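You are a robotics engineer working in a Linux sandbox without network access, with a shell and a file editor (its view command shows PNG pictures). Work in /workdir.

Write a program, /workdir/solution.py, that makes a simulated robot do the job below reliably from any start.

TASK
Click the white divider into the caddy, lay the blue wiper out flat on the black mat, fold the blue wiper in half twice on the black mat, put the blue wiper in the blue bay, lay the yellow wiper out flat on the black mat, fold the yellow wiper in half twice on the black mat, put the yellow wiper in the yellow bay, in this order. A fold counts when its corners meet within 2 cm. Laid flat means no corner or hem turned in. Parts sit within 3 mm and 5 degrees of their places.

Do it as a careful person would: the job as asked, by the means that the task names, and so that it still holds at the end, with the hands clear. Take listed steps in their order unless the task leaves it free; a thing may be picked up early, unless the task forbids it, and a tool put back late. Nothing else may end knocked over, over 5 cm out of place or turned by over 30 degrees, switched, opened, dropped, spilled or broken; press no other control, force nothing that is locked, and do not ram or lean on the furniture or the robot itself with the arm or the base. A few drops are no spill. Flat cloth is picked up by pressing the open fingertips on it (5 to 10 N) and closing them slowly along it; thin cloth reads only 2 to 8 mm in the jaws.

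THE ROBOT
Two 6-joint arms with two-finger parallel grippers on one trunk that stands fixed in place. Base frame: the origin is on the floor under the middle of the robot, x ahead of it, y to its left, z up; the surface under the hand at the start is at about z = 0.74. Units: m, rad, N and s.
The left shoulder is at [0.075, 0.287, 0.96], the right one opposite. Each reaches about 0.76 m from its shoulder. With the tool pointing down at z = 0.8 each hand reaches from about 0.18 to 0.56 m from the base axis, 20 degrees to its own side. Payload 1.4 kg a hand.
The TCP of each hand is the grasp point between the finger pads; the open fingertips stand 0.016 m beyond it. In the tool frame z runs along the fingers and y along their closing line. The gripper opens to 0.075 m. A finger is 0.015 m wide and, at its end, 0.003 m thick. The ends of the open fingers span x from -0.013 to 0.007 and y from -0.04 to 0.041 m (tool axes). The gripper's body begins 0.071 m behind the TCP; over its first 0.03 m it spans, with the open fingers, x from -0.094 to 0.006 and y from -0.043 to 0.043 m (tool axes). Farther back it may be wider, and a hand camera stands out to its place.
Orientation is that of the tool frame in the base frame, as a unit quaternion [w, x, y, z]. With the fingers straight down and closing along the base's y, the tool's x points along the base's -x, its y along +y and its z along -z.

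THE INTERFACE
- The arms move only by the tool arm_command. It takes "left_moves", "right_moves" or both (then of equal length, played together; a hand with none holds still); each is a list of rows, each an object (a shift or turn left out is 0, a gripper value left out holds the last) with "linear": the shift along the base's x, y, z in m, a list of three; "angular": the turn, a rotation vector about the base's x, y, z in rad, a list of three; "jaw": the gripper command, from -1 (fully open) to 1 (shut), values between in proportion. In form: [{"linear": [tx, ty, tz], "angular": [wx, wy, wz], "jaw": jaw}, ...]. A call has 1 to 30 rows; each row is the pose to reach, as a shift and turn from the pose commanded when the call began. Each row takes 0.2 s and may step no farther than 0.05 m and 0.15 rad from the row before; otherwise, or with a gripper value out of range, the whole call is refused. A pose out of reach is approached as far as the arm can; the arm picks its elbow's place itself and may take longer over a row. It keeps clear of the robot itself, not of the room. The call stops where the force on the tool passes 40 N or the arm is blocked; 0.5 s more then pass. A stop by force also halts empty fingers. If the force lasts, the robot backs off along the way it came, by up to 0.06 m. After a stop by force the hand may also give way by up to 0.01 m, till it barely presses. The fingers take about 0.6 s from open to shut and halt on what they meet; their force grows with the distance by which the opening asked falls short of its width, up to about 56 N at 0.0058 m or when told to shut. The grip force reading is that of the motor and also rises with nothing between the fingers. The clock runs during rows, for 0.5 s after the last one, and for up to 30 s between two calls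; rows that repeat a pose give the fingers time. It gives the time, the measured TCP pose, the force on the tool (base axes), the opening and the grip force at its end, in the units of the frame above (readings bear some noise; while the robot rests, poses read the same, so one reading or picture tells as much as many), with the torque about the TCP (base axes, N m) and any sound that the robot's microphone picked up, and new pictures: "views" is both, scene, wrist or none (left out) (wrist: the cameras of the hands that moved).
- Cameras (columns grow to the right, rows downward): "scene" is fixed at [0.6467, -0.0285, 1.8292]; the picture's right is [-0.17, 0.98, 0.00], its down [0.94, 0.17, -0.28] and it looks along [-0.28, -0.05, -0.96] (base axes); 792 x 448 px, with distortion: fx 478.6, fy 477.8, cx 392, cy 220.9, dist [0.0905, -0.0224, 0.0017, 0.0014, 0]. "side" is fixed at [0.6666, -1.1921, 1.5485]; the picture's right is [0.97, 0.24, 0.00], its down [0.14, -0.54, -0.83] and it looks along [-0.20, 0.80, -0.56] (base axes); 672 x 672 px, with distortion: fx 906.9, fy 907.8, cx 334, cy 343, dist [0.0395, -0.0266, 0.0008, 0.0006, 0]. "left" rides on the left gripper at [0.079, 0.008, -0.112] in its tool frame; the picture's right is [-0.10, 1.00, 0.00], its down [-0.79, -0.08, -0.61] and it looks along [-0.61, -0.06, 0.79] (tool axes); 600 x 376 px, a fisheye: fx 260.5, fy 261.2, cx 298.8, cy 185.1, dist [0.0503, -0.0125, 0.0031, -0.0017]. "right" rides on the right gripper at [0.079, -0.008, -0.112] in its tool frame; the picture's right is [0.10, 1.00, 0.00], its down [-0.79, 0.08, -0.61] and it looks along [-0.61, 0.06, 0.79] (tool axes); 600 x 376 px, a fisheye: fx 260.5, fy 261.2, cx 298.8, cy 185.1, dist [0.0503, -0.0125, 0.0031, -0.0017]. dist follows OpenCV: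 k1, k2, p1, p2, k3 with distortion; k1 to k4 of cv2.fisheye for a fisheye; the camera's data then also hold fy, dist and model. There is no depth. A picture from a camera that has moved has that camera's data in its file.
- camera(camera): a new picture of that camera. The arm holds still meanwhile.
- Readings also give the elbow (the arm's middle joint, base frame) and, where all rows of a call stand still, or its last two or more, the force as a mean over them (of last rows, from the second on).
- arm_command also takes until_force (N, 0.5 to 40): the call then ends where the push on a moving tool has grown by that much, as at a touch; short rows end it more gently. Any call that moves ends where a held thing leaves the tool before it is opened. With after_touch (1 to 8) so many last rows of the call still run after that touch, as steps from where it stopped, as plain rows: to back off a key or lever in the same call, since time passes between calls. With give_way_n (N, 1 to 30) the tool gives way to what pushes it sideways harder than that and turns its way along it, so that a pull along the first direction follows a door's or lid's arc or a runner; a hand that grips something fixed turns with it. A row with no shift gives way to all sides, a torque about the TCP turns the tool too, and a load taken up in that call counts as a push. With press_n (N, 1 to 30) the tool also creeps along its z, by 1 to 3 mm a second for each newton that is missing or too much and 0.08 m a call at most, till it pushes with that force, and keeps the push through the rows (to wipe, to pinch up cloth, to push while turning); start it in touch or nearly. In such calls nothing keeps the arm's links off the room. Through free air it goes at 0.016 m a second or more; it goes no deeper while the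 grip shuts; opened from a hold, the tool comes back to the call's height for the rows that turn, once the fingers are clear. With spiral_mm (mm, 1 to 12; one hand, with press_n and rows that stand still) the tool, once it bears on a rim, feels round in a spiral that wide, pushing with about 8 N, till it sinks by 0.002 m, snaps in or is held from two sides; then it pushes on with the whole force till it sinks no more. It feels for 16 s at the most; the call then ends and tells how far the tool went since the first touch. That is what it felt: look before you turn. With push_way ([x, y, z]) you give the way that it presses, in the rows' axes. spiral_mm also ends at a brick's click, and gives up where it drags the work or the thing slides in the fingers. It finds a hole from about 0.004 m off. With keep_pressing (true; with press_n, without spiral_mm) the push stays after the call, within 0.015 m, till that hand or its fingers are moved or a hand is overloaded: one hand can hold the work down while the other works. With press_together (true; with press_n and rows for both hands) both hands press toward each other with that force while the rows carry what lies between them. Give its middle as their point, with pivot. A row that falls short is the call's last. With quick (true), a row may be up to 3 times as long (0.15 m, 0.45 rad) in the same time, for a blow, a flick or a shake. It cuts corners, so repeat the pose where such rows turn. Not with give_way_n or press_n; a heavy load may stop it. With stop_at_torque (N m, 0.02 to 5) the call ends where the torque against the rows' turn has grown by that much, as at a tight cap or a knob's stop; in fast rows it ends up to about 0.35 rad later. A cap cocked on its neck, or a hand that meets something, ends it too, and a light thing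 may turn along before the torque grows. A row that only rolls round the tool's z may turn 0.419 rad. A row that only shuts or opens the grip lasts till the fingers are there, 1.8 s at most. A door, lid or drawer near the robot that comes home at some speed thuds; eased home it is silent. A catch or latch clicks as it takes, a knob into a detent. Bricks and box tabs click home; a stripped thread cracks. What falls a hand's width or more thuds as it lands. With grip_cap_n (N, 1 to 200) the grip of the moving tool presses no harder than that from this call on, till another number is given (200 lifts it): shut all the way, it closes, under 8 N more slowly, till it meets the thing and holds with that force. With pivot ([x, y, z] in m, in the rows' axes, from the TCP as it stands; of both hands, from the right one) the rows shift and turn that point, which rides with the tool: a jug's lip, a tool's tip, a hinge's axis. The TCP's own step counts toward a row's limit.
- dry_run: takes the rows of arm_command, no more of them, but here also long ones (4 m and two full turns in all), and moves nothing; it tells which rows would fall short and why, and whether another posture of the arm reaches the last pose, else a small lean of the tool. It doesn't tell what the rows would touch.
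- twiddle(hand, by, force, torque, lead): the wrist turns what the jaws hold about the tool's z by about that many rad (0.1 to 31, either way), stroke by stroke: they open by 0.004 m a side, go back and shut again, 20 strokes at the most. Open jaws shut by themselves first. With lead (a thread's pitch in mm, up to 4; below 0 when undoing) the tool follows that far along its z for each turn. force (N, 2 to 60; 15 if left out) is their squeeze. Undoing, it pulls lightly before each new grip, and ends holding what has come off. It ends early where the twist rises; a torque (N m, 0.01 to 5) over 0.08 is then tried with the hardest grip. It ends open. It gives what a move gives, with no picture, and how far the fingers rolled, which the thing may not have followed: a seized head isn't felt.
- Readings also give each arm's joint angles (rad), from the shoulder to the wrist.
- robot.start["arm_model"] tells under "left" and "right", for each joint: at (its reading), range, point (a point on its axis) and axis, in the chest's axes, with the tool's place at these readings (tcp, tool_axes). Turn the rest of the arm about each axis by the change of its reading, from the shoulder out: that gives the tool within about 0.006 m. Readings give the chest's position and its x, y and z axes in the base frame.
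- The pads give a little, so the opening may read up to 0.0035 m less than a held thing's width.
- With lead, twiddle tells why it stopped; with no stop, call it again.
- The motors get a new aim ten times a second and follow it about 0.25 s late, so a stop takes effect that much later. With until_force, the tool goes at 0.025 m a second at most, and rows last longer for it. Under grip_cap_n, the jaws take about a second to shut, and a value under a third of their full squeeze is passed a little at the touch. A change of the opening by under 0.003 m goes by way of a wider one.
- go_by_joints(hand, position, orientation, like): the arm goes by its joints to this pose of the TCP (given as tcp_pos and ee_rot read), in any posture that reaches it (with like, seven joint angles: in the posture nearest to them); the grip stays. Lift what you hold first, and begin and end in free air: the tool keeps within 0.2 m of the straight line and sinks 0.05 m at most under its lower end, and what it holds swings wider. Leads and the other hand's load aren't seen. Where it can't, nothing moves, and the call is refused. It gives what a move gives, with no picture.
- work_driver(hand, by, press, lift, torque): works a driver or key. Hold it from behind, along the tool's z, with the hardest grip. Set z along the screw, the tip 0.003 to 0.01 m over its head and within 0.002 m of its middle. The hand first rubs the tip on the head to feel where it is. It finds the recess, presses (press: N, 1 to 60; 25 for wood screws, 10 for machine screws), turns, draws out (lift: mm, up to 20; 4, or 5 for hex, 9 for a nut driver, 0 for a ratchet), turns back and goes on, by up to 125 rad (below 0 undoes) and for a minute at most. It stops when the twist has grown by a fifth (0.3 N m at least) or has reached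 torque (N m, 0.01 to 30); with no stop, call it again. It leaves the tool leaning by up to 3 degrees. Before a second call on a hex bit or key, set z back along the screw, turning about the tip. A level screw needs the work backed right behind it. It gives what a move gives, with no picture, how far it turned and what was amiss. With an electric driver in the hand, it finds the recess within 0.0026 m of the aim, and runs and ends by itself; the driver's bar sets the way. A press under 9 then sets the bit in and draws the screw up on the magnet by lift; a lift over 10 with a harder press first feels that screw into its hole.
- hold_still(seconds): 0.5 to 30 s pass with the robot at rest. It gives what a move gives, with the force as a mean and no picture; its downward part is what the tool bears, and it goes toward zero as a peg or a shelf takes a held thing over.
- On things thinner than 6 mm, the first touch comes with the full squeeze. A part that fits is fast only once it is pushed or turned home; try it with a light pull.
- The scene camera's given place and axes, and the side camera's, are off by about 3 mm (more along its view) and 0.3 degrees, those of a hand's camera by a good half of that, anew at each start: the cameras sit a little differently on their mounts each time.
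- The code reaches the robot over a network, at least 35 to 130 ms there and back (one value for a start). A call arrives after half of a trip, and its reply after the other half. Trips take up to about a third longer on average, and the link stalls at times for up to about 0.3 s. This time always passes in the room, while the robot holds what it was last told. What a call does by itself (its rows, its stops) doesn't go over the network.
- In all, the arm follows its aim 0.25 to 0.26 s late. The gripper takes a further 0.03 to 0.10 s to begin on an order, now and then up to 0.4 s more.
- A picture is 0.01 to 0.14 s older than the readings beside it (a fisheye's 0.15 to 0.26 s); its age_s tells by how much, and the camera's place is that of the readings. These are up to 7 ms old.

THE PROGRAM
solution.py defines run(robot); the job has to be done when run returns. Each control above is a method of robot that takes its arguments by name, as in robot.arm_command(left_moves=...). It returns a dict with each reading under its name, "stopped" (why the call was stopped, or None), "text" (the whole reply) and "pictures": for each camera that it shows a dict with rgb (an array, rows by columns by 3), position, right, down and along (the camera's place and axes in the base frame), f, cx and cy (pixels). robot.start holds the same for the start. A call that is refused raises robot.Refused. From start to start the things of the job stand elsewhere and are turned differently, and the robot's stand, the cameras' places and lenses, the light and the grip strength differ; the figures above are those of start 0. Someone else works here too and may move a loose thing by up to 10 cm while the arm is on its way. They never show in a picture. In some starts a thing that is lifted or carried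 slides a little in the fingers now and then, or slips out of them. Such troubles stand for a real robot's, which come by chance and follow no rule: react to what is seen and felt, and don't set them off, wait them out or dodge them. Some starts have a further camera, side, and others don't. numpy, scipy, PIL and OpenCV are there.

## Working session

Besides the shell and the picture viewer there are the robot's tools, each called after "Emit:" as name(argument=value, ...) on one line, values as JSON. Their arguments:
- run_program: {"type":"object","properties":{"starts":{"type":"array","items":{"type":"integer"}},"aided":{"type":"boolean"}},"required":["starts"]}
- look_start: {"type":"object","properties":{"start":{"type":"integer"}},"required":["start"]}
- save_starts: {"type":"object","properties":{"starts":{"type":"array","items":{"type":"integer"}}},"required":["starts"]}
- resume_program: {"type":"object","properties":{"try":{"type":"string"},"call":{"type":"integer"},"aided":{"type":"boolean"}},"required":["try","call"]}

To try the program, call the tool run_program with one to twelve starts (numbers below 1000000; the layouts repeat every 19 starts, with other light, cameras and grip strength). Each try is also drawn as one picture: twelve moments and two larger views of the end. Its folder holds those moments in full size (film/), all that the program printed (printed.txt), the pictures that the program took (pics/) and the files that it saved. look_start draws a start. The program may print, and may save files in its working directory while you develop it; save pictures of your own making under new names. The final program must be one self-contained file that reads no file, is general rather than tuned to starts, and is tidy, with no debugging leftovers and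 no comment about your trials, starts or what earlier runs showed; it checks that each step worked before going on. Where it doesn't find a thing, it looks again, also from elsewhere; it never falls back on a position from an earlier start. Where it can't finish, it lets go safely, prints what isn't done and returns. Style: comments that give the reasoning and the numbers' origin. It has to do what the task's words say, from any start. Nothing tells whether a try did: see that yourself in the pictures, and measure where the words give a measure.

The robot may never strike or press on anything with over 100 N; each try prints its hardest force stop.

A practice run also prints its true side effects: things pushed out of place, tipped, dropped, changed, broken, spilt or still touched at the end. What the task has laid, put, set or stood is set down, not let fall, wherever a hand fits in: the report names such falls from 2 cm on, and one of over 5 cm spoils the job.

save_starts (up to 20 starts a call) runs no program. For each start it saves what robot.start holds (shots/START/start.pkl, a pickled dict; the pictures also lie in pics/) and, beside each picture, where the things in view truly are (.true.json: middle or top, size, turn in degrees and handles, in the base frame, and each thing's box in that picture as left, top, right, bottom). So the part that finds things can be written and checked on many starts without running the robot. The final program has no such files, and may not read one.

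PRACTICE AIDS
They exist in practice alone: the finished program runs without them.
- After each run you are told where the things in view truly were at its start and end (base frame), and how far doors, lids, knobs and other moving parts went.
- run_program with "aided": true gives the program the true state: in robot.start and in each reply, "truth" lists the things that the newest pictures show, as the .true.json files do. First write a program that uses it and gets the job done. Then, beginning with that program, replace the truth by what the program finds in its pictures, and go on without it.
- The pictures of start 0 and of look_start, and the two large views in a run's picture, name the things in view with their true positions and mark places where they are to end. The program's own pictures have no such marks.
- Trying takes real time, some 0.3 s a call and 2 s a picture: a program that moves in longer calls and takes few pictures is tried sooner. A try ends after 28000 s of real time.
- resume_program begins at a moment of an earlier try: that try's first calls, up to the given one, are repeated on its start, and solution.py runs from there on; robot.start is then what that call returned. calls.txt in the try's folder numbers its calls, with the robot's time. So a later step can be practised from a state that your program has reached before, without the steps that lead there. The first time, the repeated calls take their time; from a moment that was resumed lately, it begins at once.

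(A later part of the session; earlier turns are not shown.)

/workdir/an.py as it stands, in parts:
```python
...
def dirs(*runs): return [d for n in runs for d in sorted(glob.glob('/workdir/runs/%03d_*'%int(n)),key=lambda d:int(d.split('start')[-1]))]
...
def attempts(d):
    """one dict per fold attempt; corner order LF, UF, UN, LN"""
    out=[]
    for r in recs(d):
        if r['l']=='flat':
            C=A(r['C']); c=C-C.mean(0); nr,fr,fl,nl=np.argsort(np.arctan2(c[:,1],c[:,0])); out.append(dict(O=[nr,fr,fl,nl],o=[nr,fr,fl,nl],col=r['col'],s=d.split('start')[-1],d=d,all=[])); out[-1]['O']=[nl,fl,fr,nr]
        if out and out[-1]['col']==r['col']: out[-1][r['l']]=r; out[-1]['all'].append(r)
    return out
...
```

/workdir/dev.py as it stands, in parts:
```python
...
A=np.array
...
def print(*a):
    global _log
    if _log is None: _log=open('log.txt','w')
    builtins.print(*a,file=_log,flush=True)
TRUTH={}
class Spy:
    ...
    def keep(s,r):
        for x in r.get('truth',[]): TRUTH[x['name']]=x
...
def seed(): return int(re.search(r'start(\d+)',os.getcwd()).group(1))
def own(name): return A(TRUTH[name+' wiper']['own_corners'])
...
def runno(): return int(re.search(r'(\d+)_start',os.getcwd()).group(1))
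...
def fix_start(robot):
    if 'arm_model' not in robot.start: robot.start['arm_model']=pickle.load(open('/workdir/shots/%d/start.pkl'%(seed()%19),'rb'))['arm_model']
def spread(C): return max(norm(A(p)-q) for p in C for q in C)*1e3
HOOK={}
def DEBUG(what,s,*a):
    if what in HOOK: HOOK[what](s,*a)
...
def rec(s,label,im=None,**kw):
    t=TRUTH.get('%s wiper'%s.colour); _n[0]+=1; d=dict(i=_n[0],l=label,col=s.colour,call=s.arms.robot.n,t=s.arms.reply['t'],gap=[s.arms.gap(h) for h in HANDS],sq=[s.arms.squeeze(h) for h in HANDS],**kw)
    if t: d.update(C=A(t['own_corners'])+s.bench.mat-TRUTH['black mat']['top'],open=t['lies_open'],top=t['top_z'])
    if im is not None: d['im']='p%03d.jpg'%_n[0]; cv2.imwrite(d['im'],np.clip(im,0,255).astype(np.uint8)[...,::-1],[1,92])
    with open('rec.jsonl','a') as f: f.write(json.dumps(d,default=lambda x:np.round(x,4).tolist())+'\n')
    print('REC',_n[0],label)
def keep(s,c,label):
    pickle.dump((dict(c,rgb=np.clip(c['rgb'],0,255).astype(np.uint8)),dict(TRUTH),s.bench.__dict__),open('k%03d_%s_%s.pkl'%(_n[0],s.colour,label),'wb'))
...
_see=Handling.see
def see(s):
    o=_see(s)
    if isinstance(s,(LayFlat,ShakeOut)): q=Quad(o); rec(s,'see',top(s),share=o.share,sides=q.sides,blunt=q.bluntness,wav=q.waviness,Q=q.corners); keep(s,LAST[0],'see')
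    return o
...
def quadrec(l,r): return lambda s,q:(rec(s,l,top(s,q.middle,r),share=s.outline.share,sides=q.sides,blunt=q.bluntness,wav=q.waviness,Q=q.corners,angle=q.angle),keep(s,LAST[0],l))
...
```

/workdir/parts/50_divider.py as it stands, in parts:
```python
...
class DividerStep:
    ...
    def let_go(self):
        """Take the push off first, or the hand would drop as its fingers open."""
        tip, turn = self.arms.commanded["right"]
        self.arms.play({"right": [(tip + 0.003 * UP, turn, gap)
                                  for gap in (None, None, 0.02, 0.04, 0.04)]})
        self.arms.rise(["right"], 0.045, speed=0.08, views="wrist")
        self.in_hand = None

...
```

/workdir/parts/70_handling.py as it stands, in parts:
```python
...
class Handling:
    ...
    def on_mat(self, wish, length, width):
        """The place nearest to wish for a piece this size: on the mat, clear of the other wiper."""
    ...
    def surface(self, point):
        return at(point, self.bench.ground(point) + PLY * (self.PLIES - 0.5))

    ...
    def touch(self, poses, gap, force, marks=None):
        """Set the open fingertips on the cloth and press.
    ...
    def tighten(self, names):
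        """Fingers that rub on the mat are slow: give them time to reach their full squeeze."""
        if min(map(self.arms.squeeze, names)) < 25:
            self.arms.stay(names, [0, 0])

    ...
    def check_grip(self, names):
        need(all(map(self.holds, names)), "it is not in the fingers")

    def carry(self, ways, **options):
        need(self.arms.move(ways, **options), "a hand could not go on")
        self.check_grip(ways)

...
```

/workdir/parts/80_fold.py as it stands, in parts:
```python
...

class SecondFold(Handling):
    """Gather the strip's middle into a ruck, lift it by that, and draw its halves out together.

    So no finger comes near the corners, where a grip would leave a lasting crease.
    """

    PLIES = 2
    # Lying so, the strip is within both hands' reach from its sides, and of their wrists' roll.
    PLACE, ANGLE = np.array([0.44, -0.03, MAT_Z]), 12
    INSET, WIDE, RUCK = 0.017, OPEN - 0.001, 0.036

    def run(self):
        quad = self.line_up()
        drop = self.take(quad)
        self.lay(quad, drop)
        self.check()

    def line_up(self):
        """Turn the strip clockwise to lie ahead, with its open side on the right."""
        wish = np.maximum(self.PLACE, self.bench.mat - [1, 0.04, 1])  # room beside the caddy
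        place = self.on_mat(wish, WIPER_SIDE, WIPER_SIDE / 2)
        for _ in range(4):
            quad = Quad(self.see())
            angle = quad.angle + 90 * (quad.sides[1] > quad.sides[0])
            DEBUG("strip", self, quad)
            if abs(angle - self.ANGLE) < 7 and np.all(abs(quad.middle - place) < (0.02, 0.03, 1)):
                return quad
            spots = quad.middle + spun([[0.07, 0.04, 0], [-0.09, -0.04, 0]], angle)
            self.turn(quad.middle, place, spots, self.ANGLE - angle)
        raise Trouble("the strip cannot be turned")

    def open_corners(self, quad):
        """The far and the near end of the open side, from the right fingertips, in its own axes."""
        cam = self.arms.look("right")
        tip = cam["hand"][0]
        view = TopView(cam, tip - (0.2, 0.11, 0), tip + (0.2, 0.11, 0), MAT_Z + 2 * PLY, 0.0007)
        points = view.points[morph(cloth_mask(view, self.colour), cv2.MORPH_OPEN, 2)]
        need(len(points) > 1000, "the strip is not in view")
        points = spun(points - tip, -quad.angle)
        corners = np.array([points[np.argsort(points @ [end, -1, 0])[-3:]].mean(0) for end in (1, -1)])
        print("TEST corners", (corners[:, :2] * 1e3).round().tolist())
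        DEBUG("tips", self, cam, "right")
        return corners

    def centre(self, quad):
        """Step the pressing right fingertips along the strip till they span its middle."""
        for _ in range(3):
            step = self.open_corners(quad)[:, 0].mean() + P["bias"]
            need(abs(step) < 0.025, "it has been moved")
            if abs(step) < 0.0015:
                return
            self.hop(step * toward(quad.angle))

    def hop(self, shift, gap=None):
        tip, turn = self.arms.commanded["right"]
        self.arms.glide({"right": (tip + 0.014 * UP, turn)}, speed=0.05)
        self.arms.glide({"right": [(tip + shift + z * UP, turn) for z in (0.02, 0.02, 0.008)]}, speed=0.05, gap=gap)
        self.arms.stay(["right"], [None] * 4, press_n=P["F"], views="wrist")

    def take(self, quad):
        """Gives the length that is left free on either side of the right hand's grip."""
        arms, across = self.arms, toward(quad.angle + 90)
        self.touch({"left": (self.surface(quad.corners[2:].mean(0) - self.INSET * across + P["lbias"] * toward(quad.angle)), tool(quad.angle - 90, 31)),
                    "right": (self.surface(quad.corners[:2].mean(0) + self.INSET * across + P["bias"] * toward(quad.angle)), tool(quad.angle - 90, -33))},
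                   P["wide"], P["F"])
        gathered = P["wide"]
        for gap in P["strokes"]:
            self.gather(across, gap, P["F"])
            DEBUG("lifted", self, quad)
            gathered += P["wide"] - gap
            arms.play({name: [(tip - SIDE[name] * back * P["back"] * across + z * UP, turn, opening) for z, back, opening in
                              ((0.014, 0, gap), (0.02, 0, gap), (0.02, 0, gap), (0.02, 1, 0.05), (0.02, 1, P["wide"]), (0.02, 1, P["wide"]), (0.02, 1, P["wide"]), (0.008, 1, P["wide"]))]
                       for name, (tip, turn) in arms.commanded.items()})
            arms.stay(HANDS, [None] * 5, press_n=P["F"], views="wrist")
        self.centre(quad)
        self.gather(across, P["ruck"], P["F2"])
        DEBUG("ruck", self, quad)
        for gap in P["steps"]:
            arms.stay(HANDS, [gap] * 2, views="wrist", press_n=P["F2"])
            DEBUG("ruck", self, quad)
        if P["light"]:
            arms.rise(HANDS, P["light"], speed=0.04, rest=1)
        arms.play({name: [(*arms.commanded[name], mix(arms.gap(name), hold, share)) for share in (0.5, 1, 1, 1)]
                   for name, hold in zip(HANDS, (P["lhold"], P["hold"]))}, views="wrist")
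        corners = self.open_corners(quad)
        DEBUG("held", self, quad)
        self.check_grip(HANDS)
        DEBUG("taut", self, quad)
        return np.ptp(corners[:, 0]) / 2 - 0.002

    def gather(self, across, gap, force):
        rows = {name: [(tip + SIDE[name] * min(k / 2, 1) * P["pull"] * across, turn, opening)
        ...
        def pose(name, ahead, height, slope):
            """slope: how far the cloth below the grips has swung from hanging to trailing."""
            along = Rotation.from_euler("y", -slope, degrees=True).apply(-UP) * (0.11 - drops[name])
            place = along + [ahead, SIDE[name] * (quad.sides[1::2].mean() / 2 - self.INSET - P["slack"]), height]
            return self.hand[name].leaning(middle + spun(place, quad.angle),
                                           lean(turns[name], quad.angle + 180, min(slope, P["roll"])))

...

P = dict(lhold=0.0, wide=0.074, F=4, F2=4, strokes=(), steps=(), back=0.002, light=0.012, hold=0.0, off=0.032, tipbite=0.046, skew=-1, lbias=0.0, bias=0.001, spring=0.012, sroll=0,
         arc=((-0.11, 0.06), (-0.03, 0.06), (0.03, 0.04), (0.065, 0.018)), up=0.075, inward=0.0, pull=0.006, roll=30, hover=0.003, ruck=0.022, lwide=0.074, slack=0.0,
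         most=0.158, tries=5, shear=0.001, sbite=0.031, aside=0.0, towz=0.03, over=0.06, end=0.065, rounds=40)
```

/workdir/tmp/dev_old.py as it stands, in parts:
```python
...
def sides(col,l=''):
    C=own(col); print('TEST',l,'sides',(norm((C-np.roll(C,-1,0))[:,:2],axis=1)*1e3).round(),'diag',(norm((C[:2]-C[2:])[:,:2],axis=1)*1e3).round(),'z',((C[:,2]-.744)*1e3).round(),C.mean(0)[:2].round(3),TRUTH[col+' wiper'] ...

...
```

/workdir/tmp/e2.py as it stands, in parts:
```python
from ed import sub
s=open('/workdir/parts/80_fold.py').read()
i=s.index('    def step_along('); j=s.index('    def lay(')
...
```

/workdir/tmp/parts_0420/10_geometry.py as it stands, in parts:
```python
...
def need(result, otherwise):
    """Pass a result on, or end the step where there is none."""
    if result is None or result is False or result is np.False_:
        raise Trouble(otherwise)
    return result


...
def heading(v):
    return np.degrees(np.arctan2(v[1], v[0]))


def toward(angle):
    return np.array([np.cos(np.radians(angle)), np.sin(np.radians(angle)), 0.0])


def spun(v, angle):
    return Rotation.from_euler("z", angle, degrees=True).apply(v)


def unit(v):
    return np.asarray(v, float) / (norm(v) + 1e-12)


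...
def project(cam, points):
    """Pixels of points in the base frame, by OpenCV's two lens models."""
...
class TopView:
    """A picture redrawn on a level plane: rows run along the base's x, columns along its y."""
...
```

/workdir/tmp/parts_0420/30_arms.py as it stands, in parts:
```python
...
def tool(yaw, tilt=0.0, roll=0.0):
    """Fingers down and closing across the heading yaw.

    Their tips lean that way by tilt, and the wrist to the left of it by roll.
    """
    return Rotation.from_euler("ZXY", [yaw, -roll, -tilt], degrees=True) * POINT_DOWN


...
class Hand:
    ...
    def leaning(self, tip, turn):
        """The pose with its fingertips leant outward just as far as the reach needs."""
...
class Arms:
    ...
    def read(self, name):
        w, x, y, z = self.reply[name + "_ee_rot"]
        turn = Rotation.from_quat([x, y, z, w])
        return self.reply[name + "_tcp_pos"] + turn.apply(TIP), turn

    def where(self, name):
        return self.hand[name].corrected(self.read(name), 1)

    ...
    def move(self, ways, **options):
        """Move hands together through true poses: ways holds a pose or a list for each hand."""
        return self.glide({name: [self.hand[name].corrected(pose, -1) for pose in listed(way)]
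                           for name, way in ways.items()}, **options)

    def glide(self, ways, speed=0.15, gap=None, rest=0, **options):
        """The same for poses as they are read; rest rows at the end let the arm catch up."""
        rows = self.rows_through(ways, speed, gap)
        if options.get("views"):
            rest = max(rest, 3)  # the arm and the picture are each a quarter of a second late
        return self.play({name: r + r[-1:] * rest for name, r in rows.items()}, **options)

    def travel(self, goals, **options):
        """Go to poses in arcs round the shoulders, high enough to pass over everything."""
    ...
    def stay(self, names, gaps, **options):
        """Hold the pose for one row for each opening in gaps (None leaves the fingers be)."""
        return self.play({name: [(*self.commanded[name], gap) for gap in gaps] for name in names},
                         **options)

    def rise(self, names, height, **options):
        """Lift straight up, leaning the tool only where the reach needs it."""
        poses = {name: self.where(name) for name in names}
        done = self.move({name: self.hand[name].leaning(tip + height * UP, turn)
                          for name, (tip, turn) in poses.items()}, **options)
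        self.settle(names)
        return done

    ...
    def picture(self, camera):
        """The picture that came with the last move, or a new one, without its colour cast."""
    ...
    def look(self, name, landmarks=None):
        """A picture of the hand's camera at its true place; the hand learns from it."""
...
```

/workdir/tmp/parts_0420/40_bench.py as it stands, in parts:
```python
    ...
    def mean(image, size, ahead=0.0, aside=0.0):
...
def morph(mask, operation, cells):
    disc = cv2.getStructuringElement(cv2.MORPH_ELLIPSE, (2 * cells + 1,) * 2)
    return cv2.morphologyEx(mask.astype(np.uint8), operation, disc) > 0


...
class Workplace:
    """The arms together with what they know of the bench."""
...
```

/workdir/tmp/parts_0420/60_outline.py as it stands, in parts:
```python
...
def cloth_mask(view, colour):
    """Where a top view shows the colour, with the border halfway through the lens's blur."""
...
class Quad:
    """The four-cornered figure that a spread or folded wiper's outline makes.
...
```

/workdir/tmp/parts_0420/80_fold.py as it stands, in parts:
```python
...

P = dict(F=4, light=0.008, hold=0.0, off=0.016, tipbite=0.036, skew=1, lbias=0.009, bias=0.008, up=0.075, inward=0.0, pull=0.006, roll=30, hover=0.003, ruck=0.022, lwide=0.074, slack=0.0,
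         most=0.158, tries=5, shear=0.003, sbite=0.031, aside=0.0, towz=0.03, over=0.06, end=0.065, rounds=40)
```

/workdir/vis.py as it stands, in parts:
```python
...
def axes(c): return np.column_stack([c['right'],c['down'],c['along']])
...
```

```bash
cd /workdir; ./res 249; ./res 250; python3 an.py runs 249,250 . 200
```

```text
249_start150
RES g 0 strip   gap 30 z 184 | m   3  -3 | len 281 eL -320 eR -918 | lat   1  -0  -0 top 14 span 1095 inset -350
RES g 0 tips    gap 57 z  6 | m   3  -3 | len 281 eL  -3 eR  -2 | lat  -0  -0  -0 top 14 span 107 inset 16
RES g 1 ruck    gap 20 z  4 | m   5  -4 | len 249 eL   3 eR  -1 | lat   0   4   3 top 25 span 103 inset 16
RES g 0 tips    gap 18 z  6 | m   8  -2 | len 251 eL  -1 eR  -2 | lat  -1  -1  -0 top 26 span 107 inset 13
RES g 0 taut    gap 18 z  6 | m   8  -2 | len 251 eL  -1 eR  -2 | lat  -1  -1  -0 top 26 span 107 inset 13
RES hung    [[-8.0, -254.0, -253.0], [-3.0, -1.0, -1.0], [7.0, 8.0, 5.0]] z 3
RES down    [[-8.0, -255.0, -254.0], [-3.0, -0.0, -1.0], [7.0, 5.0, 2.0]] z 3
RES end [  -8. -262. -259.] [-3.  2.  1.] = 262 top 27 [266. 141. 255. 146.]
05:11:21
250_start150
RES g 0 strip   gap 30 z 184 | m   3  -3 | len 281 eL -320 eR -918 | lat   1  -0  -0 top 14 span 1095 inset -350
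RES g 0 tips    gap 57 z  6 | m   3  -3 | len 281 eL  -3 eR  -2 | lat  -0  -0  -0 top 14 span 106 inset 16
RES g 1 ruck    gap 20 z  4 | m   5  -3 | len 250 eL   2 eR  -1 | lat   0   4   4 top 25 span 103 inset 15
RES g 2 tips    gap 14 z  5 | m   8  -2 | len 250 eL   3 eR   1 | lat   1   7   6 top 25 span 105 inset 5
RES g 2 taut    gap 14 z  5 | m   8  -2 | len 250 eL   3 eR   1 | lat   1   7   6 top 25 span 105 inset 5
RES hung    [[-13.0, -54.0, -44.0], [-15.0, -1.0, 7.0], [0.0, 0.0, 0.0]] z 1
RES down    [[-5.0, -19.0, -17.0], [-11.0, -8.0, -5.0], [-2.0, -14.0, -14.0]] z 15
RES end [ -4. -20. -18.] [-11.  -8.  -4.] = 25 top 24 [138. 156. 134. 145.]
05:11:21
05:11:21
```

```bash
cd /workdir; grep -n "def runs" -A8 an.py; sed -n 1,60p an.py
```

```text
52:def runs(rs,pat='.',h=200):
53-    it=[]
54-    for d in dirs(*rs.split(',')): it+=[(d+'/'+r['im'],'%s %s#%d'%(d.split('/')[-1].replace('start',''),r['l'],r['call'])) for r in recs(d) if 'im' in r and re.match(pat,r['l'])]+[None]
55-    sheet(it,int(h))
56-def folds(*runs):
57-    print('start flat sides shear | fold1 U-L far(al,lat) near | free Ufar-Lfar z | end rel Lfar: Ufar; Lnear; Unear = spread top | sides | stowed')
58-    for d in dirs(*runs):
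59-        for a in attempts(d):
60-            C=A(a['flat']['C'])[a['o']]; o='%4s%s@%-3d'%(a['s'],a['col'][0],a['flat']['call'])+I(norm(np.roll(C,-1,0)-C,axis=1)*1e3-285)+' s'+I((norm(C[0]-C[2])-norm(C[1]-C[3]))*707)
import json,glob,sys,numpy as np,re,cv2,os
from numpy.linalg import norm
A=np.array
def dirs(*runs): return [d for n in runs for d in sorted(glob.glob('/workdir/runs/%03d_*'%int(n)),key=lambda d:int(d.split('start')[-1]))]
def recs(d): return [json.loads(l) for l in open(d+'/rec.jsonl')] if os.path.exists(d+'/rec.jsonl') else []
def spread(C): return max(norm(A(p)-q) for p in C for q in C)*1e3
def frame(a): a=np.radians(a); return A([[np.cos(a),-np.sin(a),0],[np.sin(a),np.cos(a),0],[0,0,1]])*1e3
def I(x): return ' '.join('%3d'%v for v in np.round(np.ravel(x)))
def attempts(d):
    """one dict per fold attempt; corner order LF, UF, UN, LN"""
    out=[]
    for r in recs(d):
        if r['l']=='flat':
            C=A(r['C']); c=C-C.mean(0); nr,fr,fl,nl=np.argsort(np.arctan2(c[:,1],c[:,0])); out.append(dict(O=[nr,fr,fl,nl],o=[nr,fr,fl,nl],col=r['col'],s=d.split('start')[-1],d=d,all=[])); out[-1]['O']=[nl,fl,fr,nr]
        if out and out[-1]['col']==r['col']: out[-1][r['l']]=r; out[-1]['all'].append(r)
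    return out
def sheet(items,h=200,W=1950):
    rows=[[]]; w=0
    for it in items:
        if it is None:
            if rows[-1]: rows.append([]); w=0
            continue
        f,l=it; im=cv2.imread(f) if isinstance(f,str) else f; im=cv2.resize(im,(im.shape[1]*h//im.shape[0],h),interpolation=cv2.INTER_AREA); cv2.putText(im,l,(2,12),0,0.42,(0,0,0),3); cv2.putText(im,l,(2,12),0,0.42,(255,255,255),1)
        if w+im.shape[1]>W: rows.append([]); w=0
        rows[-1].append(im); w+=im.shape[1]
    rows=[np.hstack(r) for r in rows if r]; W=max(r.shape[1] for r in rows); cv2.imwrite('/workdir/tmp/a.png',np.vstack([np.pad(r,((0,0),(0,W-r.shape[1]),(0,0))) for r in rows]))
def table(*runs):
    rows=[]
    print('start shear | fold1 d far,near lat far,near | same turned | G before,ruck,taut xlooks eL eR | end UF UN LN (lat) spread top | stowed')
    for d in dirs(*runs):
        for a in attempts(d):
            C=A(a['flat']['C'])[a['o']]; v=C[2]+C[3]-C[0]-C[1]; v/=norm(v); V=re.search('VARIANT '+a['col']+' (.)',open(d+'/log.txt').read()); o='%s%4s%s@%-3d'%(V[1] if V else '',a['s'],a['col'][0],a.get('strip',a['flat'])['call'])+I(A([C[2]-C[3]+C[1]-C[0]])@v*500)
            for s in [a[l] for l in('fold1','strip') if l in a]:
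                B=frame(s['angle']+90*(s['sides'][1]>s['sides'][0])); g=lambda r:A(r['C'])[a['O']]@B; S=g(s); o+='|'+I(A([S[1]-S[0],S[2]-S[3]]).T[:2])
            G=lambda S:(S[0]-S[1]+S[2]-S[3])[0]; L=lambda l:[r for r in a['all'] if r['l']==l]
            if 'ruck' in a and 'taut_r' in a: t=[r for r in L('tips_r') if r['gap'][1]>0.02]; o+='|'+I([G(g(r)) for r in (t[-1],a['ruck'],a['taut_r'])])+' x%d '%len(t)+I([2*((A(a['ruck'][k])@B)[0]-g(a['ruck'])[:,0].mean()) for k in('ltip','tip')])
            if 'fold2' in a: S=g(a['fold2']); S=S-S[0]; o+='|'+I(S[1:,0])+' ('+I(S[1:,1])+') =%2.0f %2.0f'%(spread(S/1e3),a['fold2']['top']*1e3-743)
            if 'stow' in a: o+='|'+I([spread(r['C']) for r in L('stow')][1:])
            rows.append(o)
    print('\n'.join(sorted(rows)))
def notes(*runs):
    for d in dirs(*runs):
        t=open(d+'/log.txt').read() if os.path.exists(d+'/log.txt') else open(d+'/printed.txt').read(); R=recs(d)
        ev=[re.sub(r' the |; (trying again|starting over)\.| wiper( flat| away)?|Not done.*',' ',l).strip() for l in t.split('\n') if re.match(r'(Laying|Folding|Unfolding|Putting|Divider|Giving|\w*Error)',l)]
        print(d.split('start')[-1],'done',t.count('Done:'),'sees',[sum(r['l']=='see' and r['col']==c for r in R) for c in('blue','yellow')],re.sub(' +',' ','; '.join('%s%s'%(e,' x%d'%ev.count(e) if ev.count(e)>1 else '') for e in dict.fromkeys(ev)))[:260])
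def show(run,start,pat='.',h=160,col=''):
    it=[]
    for s in str(start).split(','):
        for d in [d for d in dirs(run) if s=='all' or d.endswith('start'+s.rstrip('by'))]:
            it+=[(d+'/'+r['im'],'%s %s#%d'%(d.split('start')[-1],r['l'],r['call'])) for r in recs(d) if 'im' in r and re.match(pat,r['l']) and (s[-1] not in 'by' or r['col'][0]==s[-1])]+[None]*(s!='all')
    sheet(it,int(h))
def runs(rs,pat='.',h=200):
    it=[]
    for d in dirs(*rs.split(',')): it+=[(d+'/'+r['im'],'%s %s#%d'%(d.split('/')[-1].replace('start',''),r['l'],r['call'])) for r in recs(d) if 'im' in r and re.match(pat,r['l'])]+[None]
    sheet(it,int(h))
def folds(*runs):
    print('start flat sides shear | fold1 U-L far(al,lat) near | free Ufar-Lfar z | end rel Lfar: Ufar; Lnear; Unear = spread top | sides | stowed')
    for d in dirs(*runs):
        for a in attempts(d):
            C=A(a['flat']['C'])[a['o']]; o='%4s%s@%-3d'%(a['s'],a['col'][0],a['flat']['call'])+I(norm(np.roll(C,-1,0)-C,axis=1)*1e3-285)+' s'+I((norm(C[0]-C[2])-norm(C[1]-C[3]))*707)
```

View /workdir/tmp/a.png

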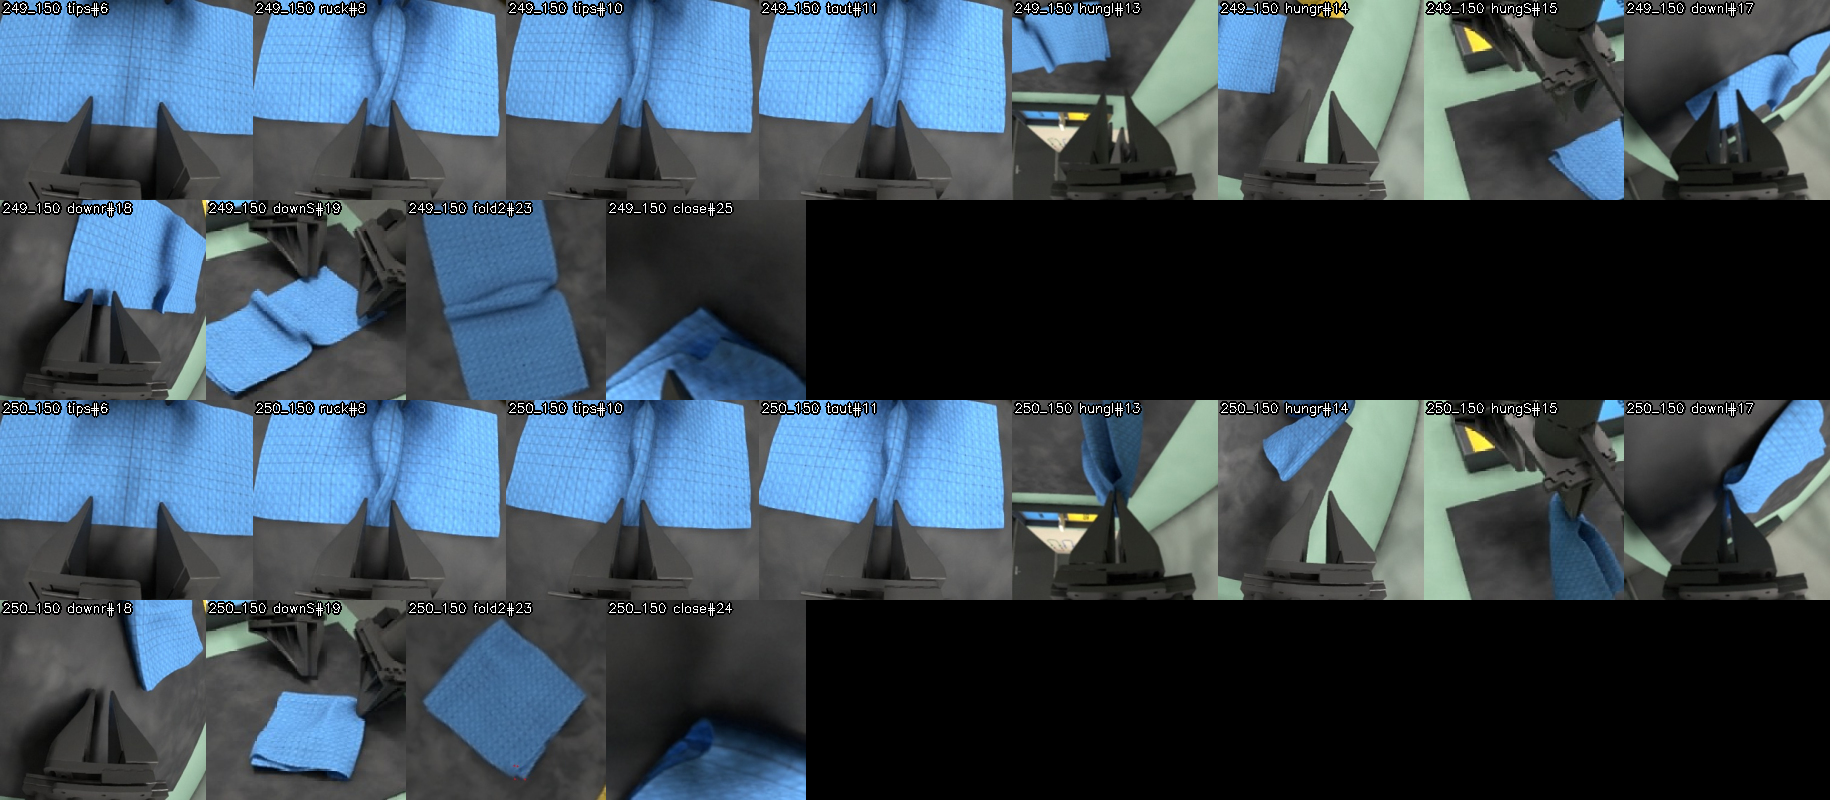

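```bash
cd /workdir; cp -r parts tmp/parts_0515; python3 - <<'E'
import re
s=open('parts/80_fold.py').read()
a=s.index('class SecondFold'); b=s.index('P = dict(')
new='''class SecondFold(Handling):
    """Lift the strip by the middle of its crease, and draw its halves out together.

    All four corners are equally far from there, and no finger comes near the open side, where a
    grip would shift the plies and leave a lasting crease.
    """

    PLIES = 2

    def run(self):
        quad = Quad(self.outline or self.see())
        DEBUG("strip", self, quad)
        ahead = heading(quad.corners[2] - quad.corners[1]) - 90
        hem = quad.corners[1:3].mean(0) + P["bias"] * toward(ahead + 90)
        if P["shape"]:
            self.gather(hem - 0.02 * toward(ahead), ahead, P["shape"], None)
            self.let_go(["right"], 0.04)
            self.outline = None
        self.gather(hem - (quad.sides[::2].mean() - P["inset"]) * toward(ahead), ahead, 0, quad)
        self.tighten(["right"])
        DEBUG("ruck", self, quad)
        self.check_grip(["right"])
        self.lay()
        self.check()

    def gather(self, spot, ahead, gap, quad):
        self.touch({"right": self.hand["right"].pose(self.surface(spot), ahead, P["tilt"])}, P["wide"], P["F"])
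        self.centre(ahead)
        self.arms.stay(["right"], [*np.linspace(P["wide"], gap, 8), gap], press_n=P["F"])

    def open_corners(self, ahead):
        """The two ends of the open side, from the right fingertips, in the strip's own axes."""
        cam = self.arms.look("right")
        tip = cam["hand"][0]
        view = TopView(cam, tip - (0.05, 0.18, 0), tip + (0.18, 0.18, 0), MAT_Z + 2 * PLY, 0.0007)
        points = view.points[morph(cloth_mask(view, self.colour), cv2.MORPH_OPEN, 2)]
        need(len(points) > 1000, "the strip is not in view")
        points = spun(points - tip, -ahead)
        corners = np.array([points[np.argsort(points @ [1, end, 0])[-3:]].mean(0) for end in (1, -1)])
        print("TEST corners", (corners[:, :2] * 1e3).round().tolist())
        DEBUG("tips", self, cam, "right")
        return corners

    def centre(self, ahead):
        """Step the pressing right fingertips along the strip till they span its middle."""
        for _ in range(3):
            left, right = self.open_corners(ahead)
            step = (left + right) @ unit(left - right) / 2 + P["bias"]
            need(abs(step) < 0.025, "it has been moved")
            if abs(step) < 0.0015:
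                return
            tip, turn = self.arms.commanded["right"]
            self.arms.glide({"right": [(tip + share * step * toward(ahead + 90) + z * UP, turn)
                                       for share, z in ((0, 0.014), (0, 0.02), (1, 0.02), (1, 0.02), (1, 0.008))]}, speed=0.05)
            self.arms.stay(["right"], [None] * 4, press_n=P["F"], views="wrist")

    def lay(self):
        arms, hand = self.arms, self.hand["right"]
        drop = np.hypot(WIPER_SIDE / 2 - P["wide"] / 2, WIPER_SIDE / 2 - P["inset"])
        middle = self.on_mat(at((0.42, max(-0.05, self.bench.mat[1] - 0.05)), MAT_Z), 0.2, 0.2)
        end = middle + [0, 0.1 - drop, 0]

        def path(*stations):
            return {"right": [hand.leaning(end + [0, aside, height], tool(0, P["tilt2"], P["roll"] * share))
                              for aside, height, share in stations]}

        start = arms.where("right")[0][1] - end[1]
        arms.rise(["right"], 0.03, speed=0.07)
        self.carry(path((start, 0.13, 0), (start, drop + 0.025, 0), (drop + P["drag"], drop + 0.02, P["early"])), speed=0.07, rest=5)
        DEBUG("hung2", self)
        self.carry(path((drop + P["drag"] - 0.04, drop - 0.015, max(0.2, P["early"])), (0.1, 0.085, max(0.7, P["early"])), (0.03, 0.028, 1), (0, 0.014, 1)), speed=0.07)
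        DEBUG("down", self)
        arms.stay(["right"], [0.015, 0.025, 0.025])
        tip, turn = arms.commanded["right"]
        arms.glide({"right": (tip - turn.apply([0, 0, 0.05]), turn)}, speed=0.05)
        arms.move({"right": hand.leaning(arms.where("right")[0] + 0.05 * UP, tool(0, 10))})

    def check(self):
        quad = Quad(self.see())
        DEBUG("fold2", self, quad)
        need(quad.sides.max() < P["most"] and self.outline.share > 0.2, "the corners of the second fold do not meet")


'''
s=s[:a]+new+s[b:].replace('P = dict(lhold=0.0, wide=0.074, F=4,','P = dict(shape=0, inset=0.02, tilt=10, tilt2=10, drag=0.05, early=0, wide=0.057, F=6,').replace('roll=30','roll=45').replace('bias=0.001,','bias=0.0,').replace('off=0.032, tipbite=0.046, skew=-1','off=0.016, tipbite=0.036, skew=1').replace('spring=0.012','spring=0.004')
open('parts/80_fold.py','w').write(s)
E
cat >> dev.py <<'E'
def radial(s,l,show=True):
    """corners P1..P4 (top to bottom) about their mean: along the diagonal, across it, height"""
    t=TRUTH[s.colour+' wiper']; C=own(s.colour)[s.order]; m=C.mean(0); D=spun(C-at(m,0.743),-heading(m-A(t['middle'])))*1e3
    print('RES %-7s rad'%l,D[:,0].round(),'tan',D[:,1].round(),'z',D[:,2].round(),'= %.0f (flat %.0f) top %.0f'%(spread(C),spread(C[:,:2]),t['top_z']*1e3-743))
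def closeup(s,q):
    quadrec('fold2',0.13)(s,q); a=s.arms; k=q.corners[q.corners[:,1].argmax()]
    a.travel({'left':s.hand['left'].leaning(at(k+[0,-0.05,0],MAT_Z+0.045),tool(-90,30))},gap=OPEN,views='wrist'); c=a.look('left'); x,y=np.clip(project(c,k),70,[530,300]).astype(int)
    rec(s,'close',cv2.resize(c['rgb'][y-70:y+70,x-70:x+70]*1.3,None,fx=2,fy=2),Q=q.corners); keep(s,c,'close')
def sidepic(s,l):
    rec(s,l,s.arms.picture('right')['rgb'][0:330,130:470]*1.3,tip=s.arms.where('right')[0])
    try: c=s.arms.picture('side'); t=s.arms.where('right')[0]; x,y=np.clip(project(c,at(t,(t[2]+0.74)/2)),110,560).astype(int); rec(s,l+'S',c['rgb'][y-110:y+110,x-110:x+110]*1.3)
    except Exception: pass
HOOK.update(fold2=closeup)
def bed(robot,col='blue',src=242,**kw):
    import an
    fix_start(robot); s=SecondFold(Workplace(robot),col); P.update(kw); _see(s)
    if col=='yellow': s.bench.empty_bays.remove('blue')
    o=[a for a in an.attempts('/workdir/runs/%03d_start%d'%(src,seed())) if a['col']==col][0]['O']; s.order=[o[1],o[0],o[3],o[2]]; return s
def fold2_bed(robot,col='blue',src=242,**kw):
    s=bed(robot,col,src,**kw)
    HOOK.update(hung2=lambda s:(sidepic(s,'hung'),print('RES hung',((own(col)[s.order]-s.arms.where('right')[0])*1e3).T.round().tolist())),down=lambda s:(sidepic(s,'down'),radial(s,'down')))
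    s.run(); radial(s,'end'); return s
E
python3 - <<'E'
import an
for d in an.dirs(242):
    for a in an.attempts(d):
        if 'fold1' in a: print(a['s'],a['col'][0],a['fold1']['call'],end='; ')
E
cat > solution.py <<'E'
import sys; sys.path.insert(0,'/workdir')
from dev import *
@guard
def run(robot):
    fold2_bed(robot,most=1,**{251:dict(),252:dict(shape=0.021)}[runno()])
E
```

```text
148 b 78; 148 y 184; 149 b 121; 150 b 64; 150 y 163; 151 b 80; 152 b 78; 152 y 204; 153 b 116; 153 y 205; 154 b 69; 154 y 171; 157 b 132; 157 y 256; 158 b 94; 158 y 189; 159 b 69; 159 y 182; 
```

Emit:
resume_program(try="242_start150", call=64, aided=true)

```text
start 150: the program ran to its end; ended at 240 s after 22 calls; force stops 0; side effects: wiper blue is still touched; picture: runs/251_start150/film.png
truly, at the start (base frame, m): white divider middle [0.452, -0.275, 0.771], turned -2.0 degrees; blue wiper middle [0.337, 0.274, 0.761], its own corners [[0.282, 0.363, 0.744], [0.301, 0.276, 0.741], [0.338, 0.164, 0.741], [0.394, 0.344, 0.741]], 28% lying open; black mat top [0.47, -0.04, 0.743], turned -90.0 degrees; blue bay top [0.356, -0.41, 0.744], turned -90.0 degrees; yellow wiper middle [0.576, 0.238, 0.759], its own corners [[0.556, 0.306, 0.741], [0.645, 0.237, 0.741], [0.648, 0.158, 0.747], [0.471, 0.238, 0.743]], 32% lying open; yellow bay top [0.544, -0.41, 0.744], turned -90.0 degrees; wiper caddy middle [0.45, -0.41, 0.758], turned -90.0 degrees
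truly, at the end (base frame, m): white divider middle [0.45, -0.41, 0.775], turned -90.0 degrees; blue wiper middle [0.431, -0.06, 0.753], its own corners [[0.434, 0.056, 0.744], [0.422, -0.035, 0.747], [0.363, -0.076, 0.748], [0.46, 0.048, 0.753]], 26% lying open; black mat top [0.47, -0.04, 0.743], turned -90.0 degrees; blue bay top [0.356, -0.41, 0.744], turned -90.0 degrees; yellow wiper middle [0.576, 0.238, 0.759], its own corners [[0.556, 0.306, 0.741], [0.645, 0.237, 0.741], [0.648, 0.158, 0.747], [0.471, 0.238, 0.743]], 32% lying open; yellow bay top [0.544, -0.41, 0.744], turned -90.0 degrees; wiper caddy middle [0.45, -0.41, 0.758], turned -90.0 degrees
EXC
```

Emit:
resume_program(try="242_start150", call=64, aided=true)

```text
start 150: the program ran to its end; ended at 267 s after 32 calls; force stops 0; side effects: wiper blue is still touched; picture: runs/252_start150/film.png
truly, at the start (base frame, m): white divider middle [0.452, -0.275, 0.771], turned -2.0 degrees; blue wiper middle [0.337, 0.274, 0.761], its own corners [[0.282, 0.363, 0.744], [0.301, 0.276, 0.741], [0.338, 0.164, 0.741], [0.394, 0.344, 0.741]], 28% lying open; black mat top [0.47, -0.04, 0.743], turned -90.0 degrees; blue bay top [0.356, -0.41, 0.744], turned -90.0 degrees; yellow wiper middle [0.576, 0.238, 0.759], its own corners [[0.556, 0.306, 0.741], [0.645, 0.237, 0.741], [0.648, 0.158, 0.747], [0.471, 0.238, 0.743]], 32% lying open; yellow bay top [0.544, -0.41, 0.744], turned -90.0 degrees; wiper caddy middle [0.45, -0.41, 0.758], turned -90.0 degrees
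truly, at the end (base frame, m): white divider middle [0.45, -0.41, 0.775], turned -90.0 degrees; blue wiper middle [0.43, -0.052, 0.755], its own corners [[0.426, 0.058, 0.745], [0.42, -0.004, 0.751], [0.393, -0.026, 0.744], [0.437, 0.055, 0.744]], 24% lying open; black mat top [0.47, -0.04, 0.743], turned -90.0 degrees; blue bay top [0.356, -0.41, 0.744], turned -90.0 degrees; yellow wiper middle [0.576, 0.238, 0.759], its own corners [[0.556, 0.306, 0.741], [0.645, 0.237, 0.741], [0.648, 0.158, 0.747], [0.471, 0.238, 0.743]], 32% lying open; yellow bay top [0.544, -0.41, 0.744], turned -90.0 degrees; wiper caddy middle [0.45, -0.41, 0.758], turned -90.0 degrees
EXC
```

```bash
cd /workdir; ./res 251; ./res 252; python3 an.py runs 251,252 . 210
```

```text
251_start150
         ~^^^^^^^^^^^^
RES hung [[49.0, 11.0, 1.0, -1.0], [10.0, -4.0, -52.0, -48.0], [-168.0, -189.0, -134.0, -135.0]]
KeyError: 'middle'
05:20:05
252_start150
         ~^^^^^^^^^^^^
RES hung [[48.0, 40.0, 1.0, -12.0], [33.0, 39.0, -14.0, -44.0], [-170.0, -177.0, -151.0, -153.0]]
KeyError: 'middle'
05:20:05
05:20:06
```

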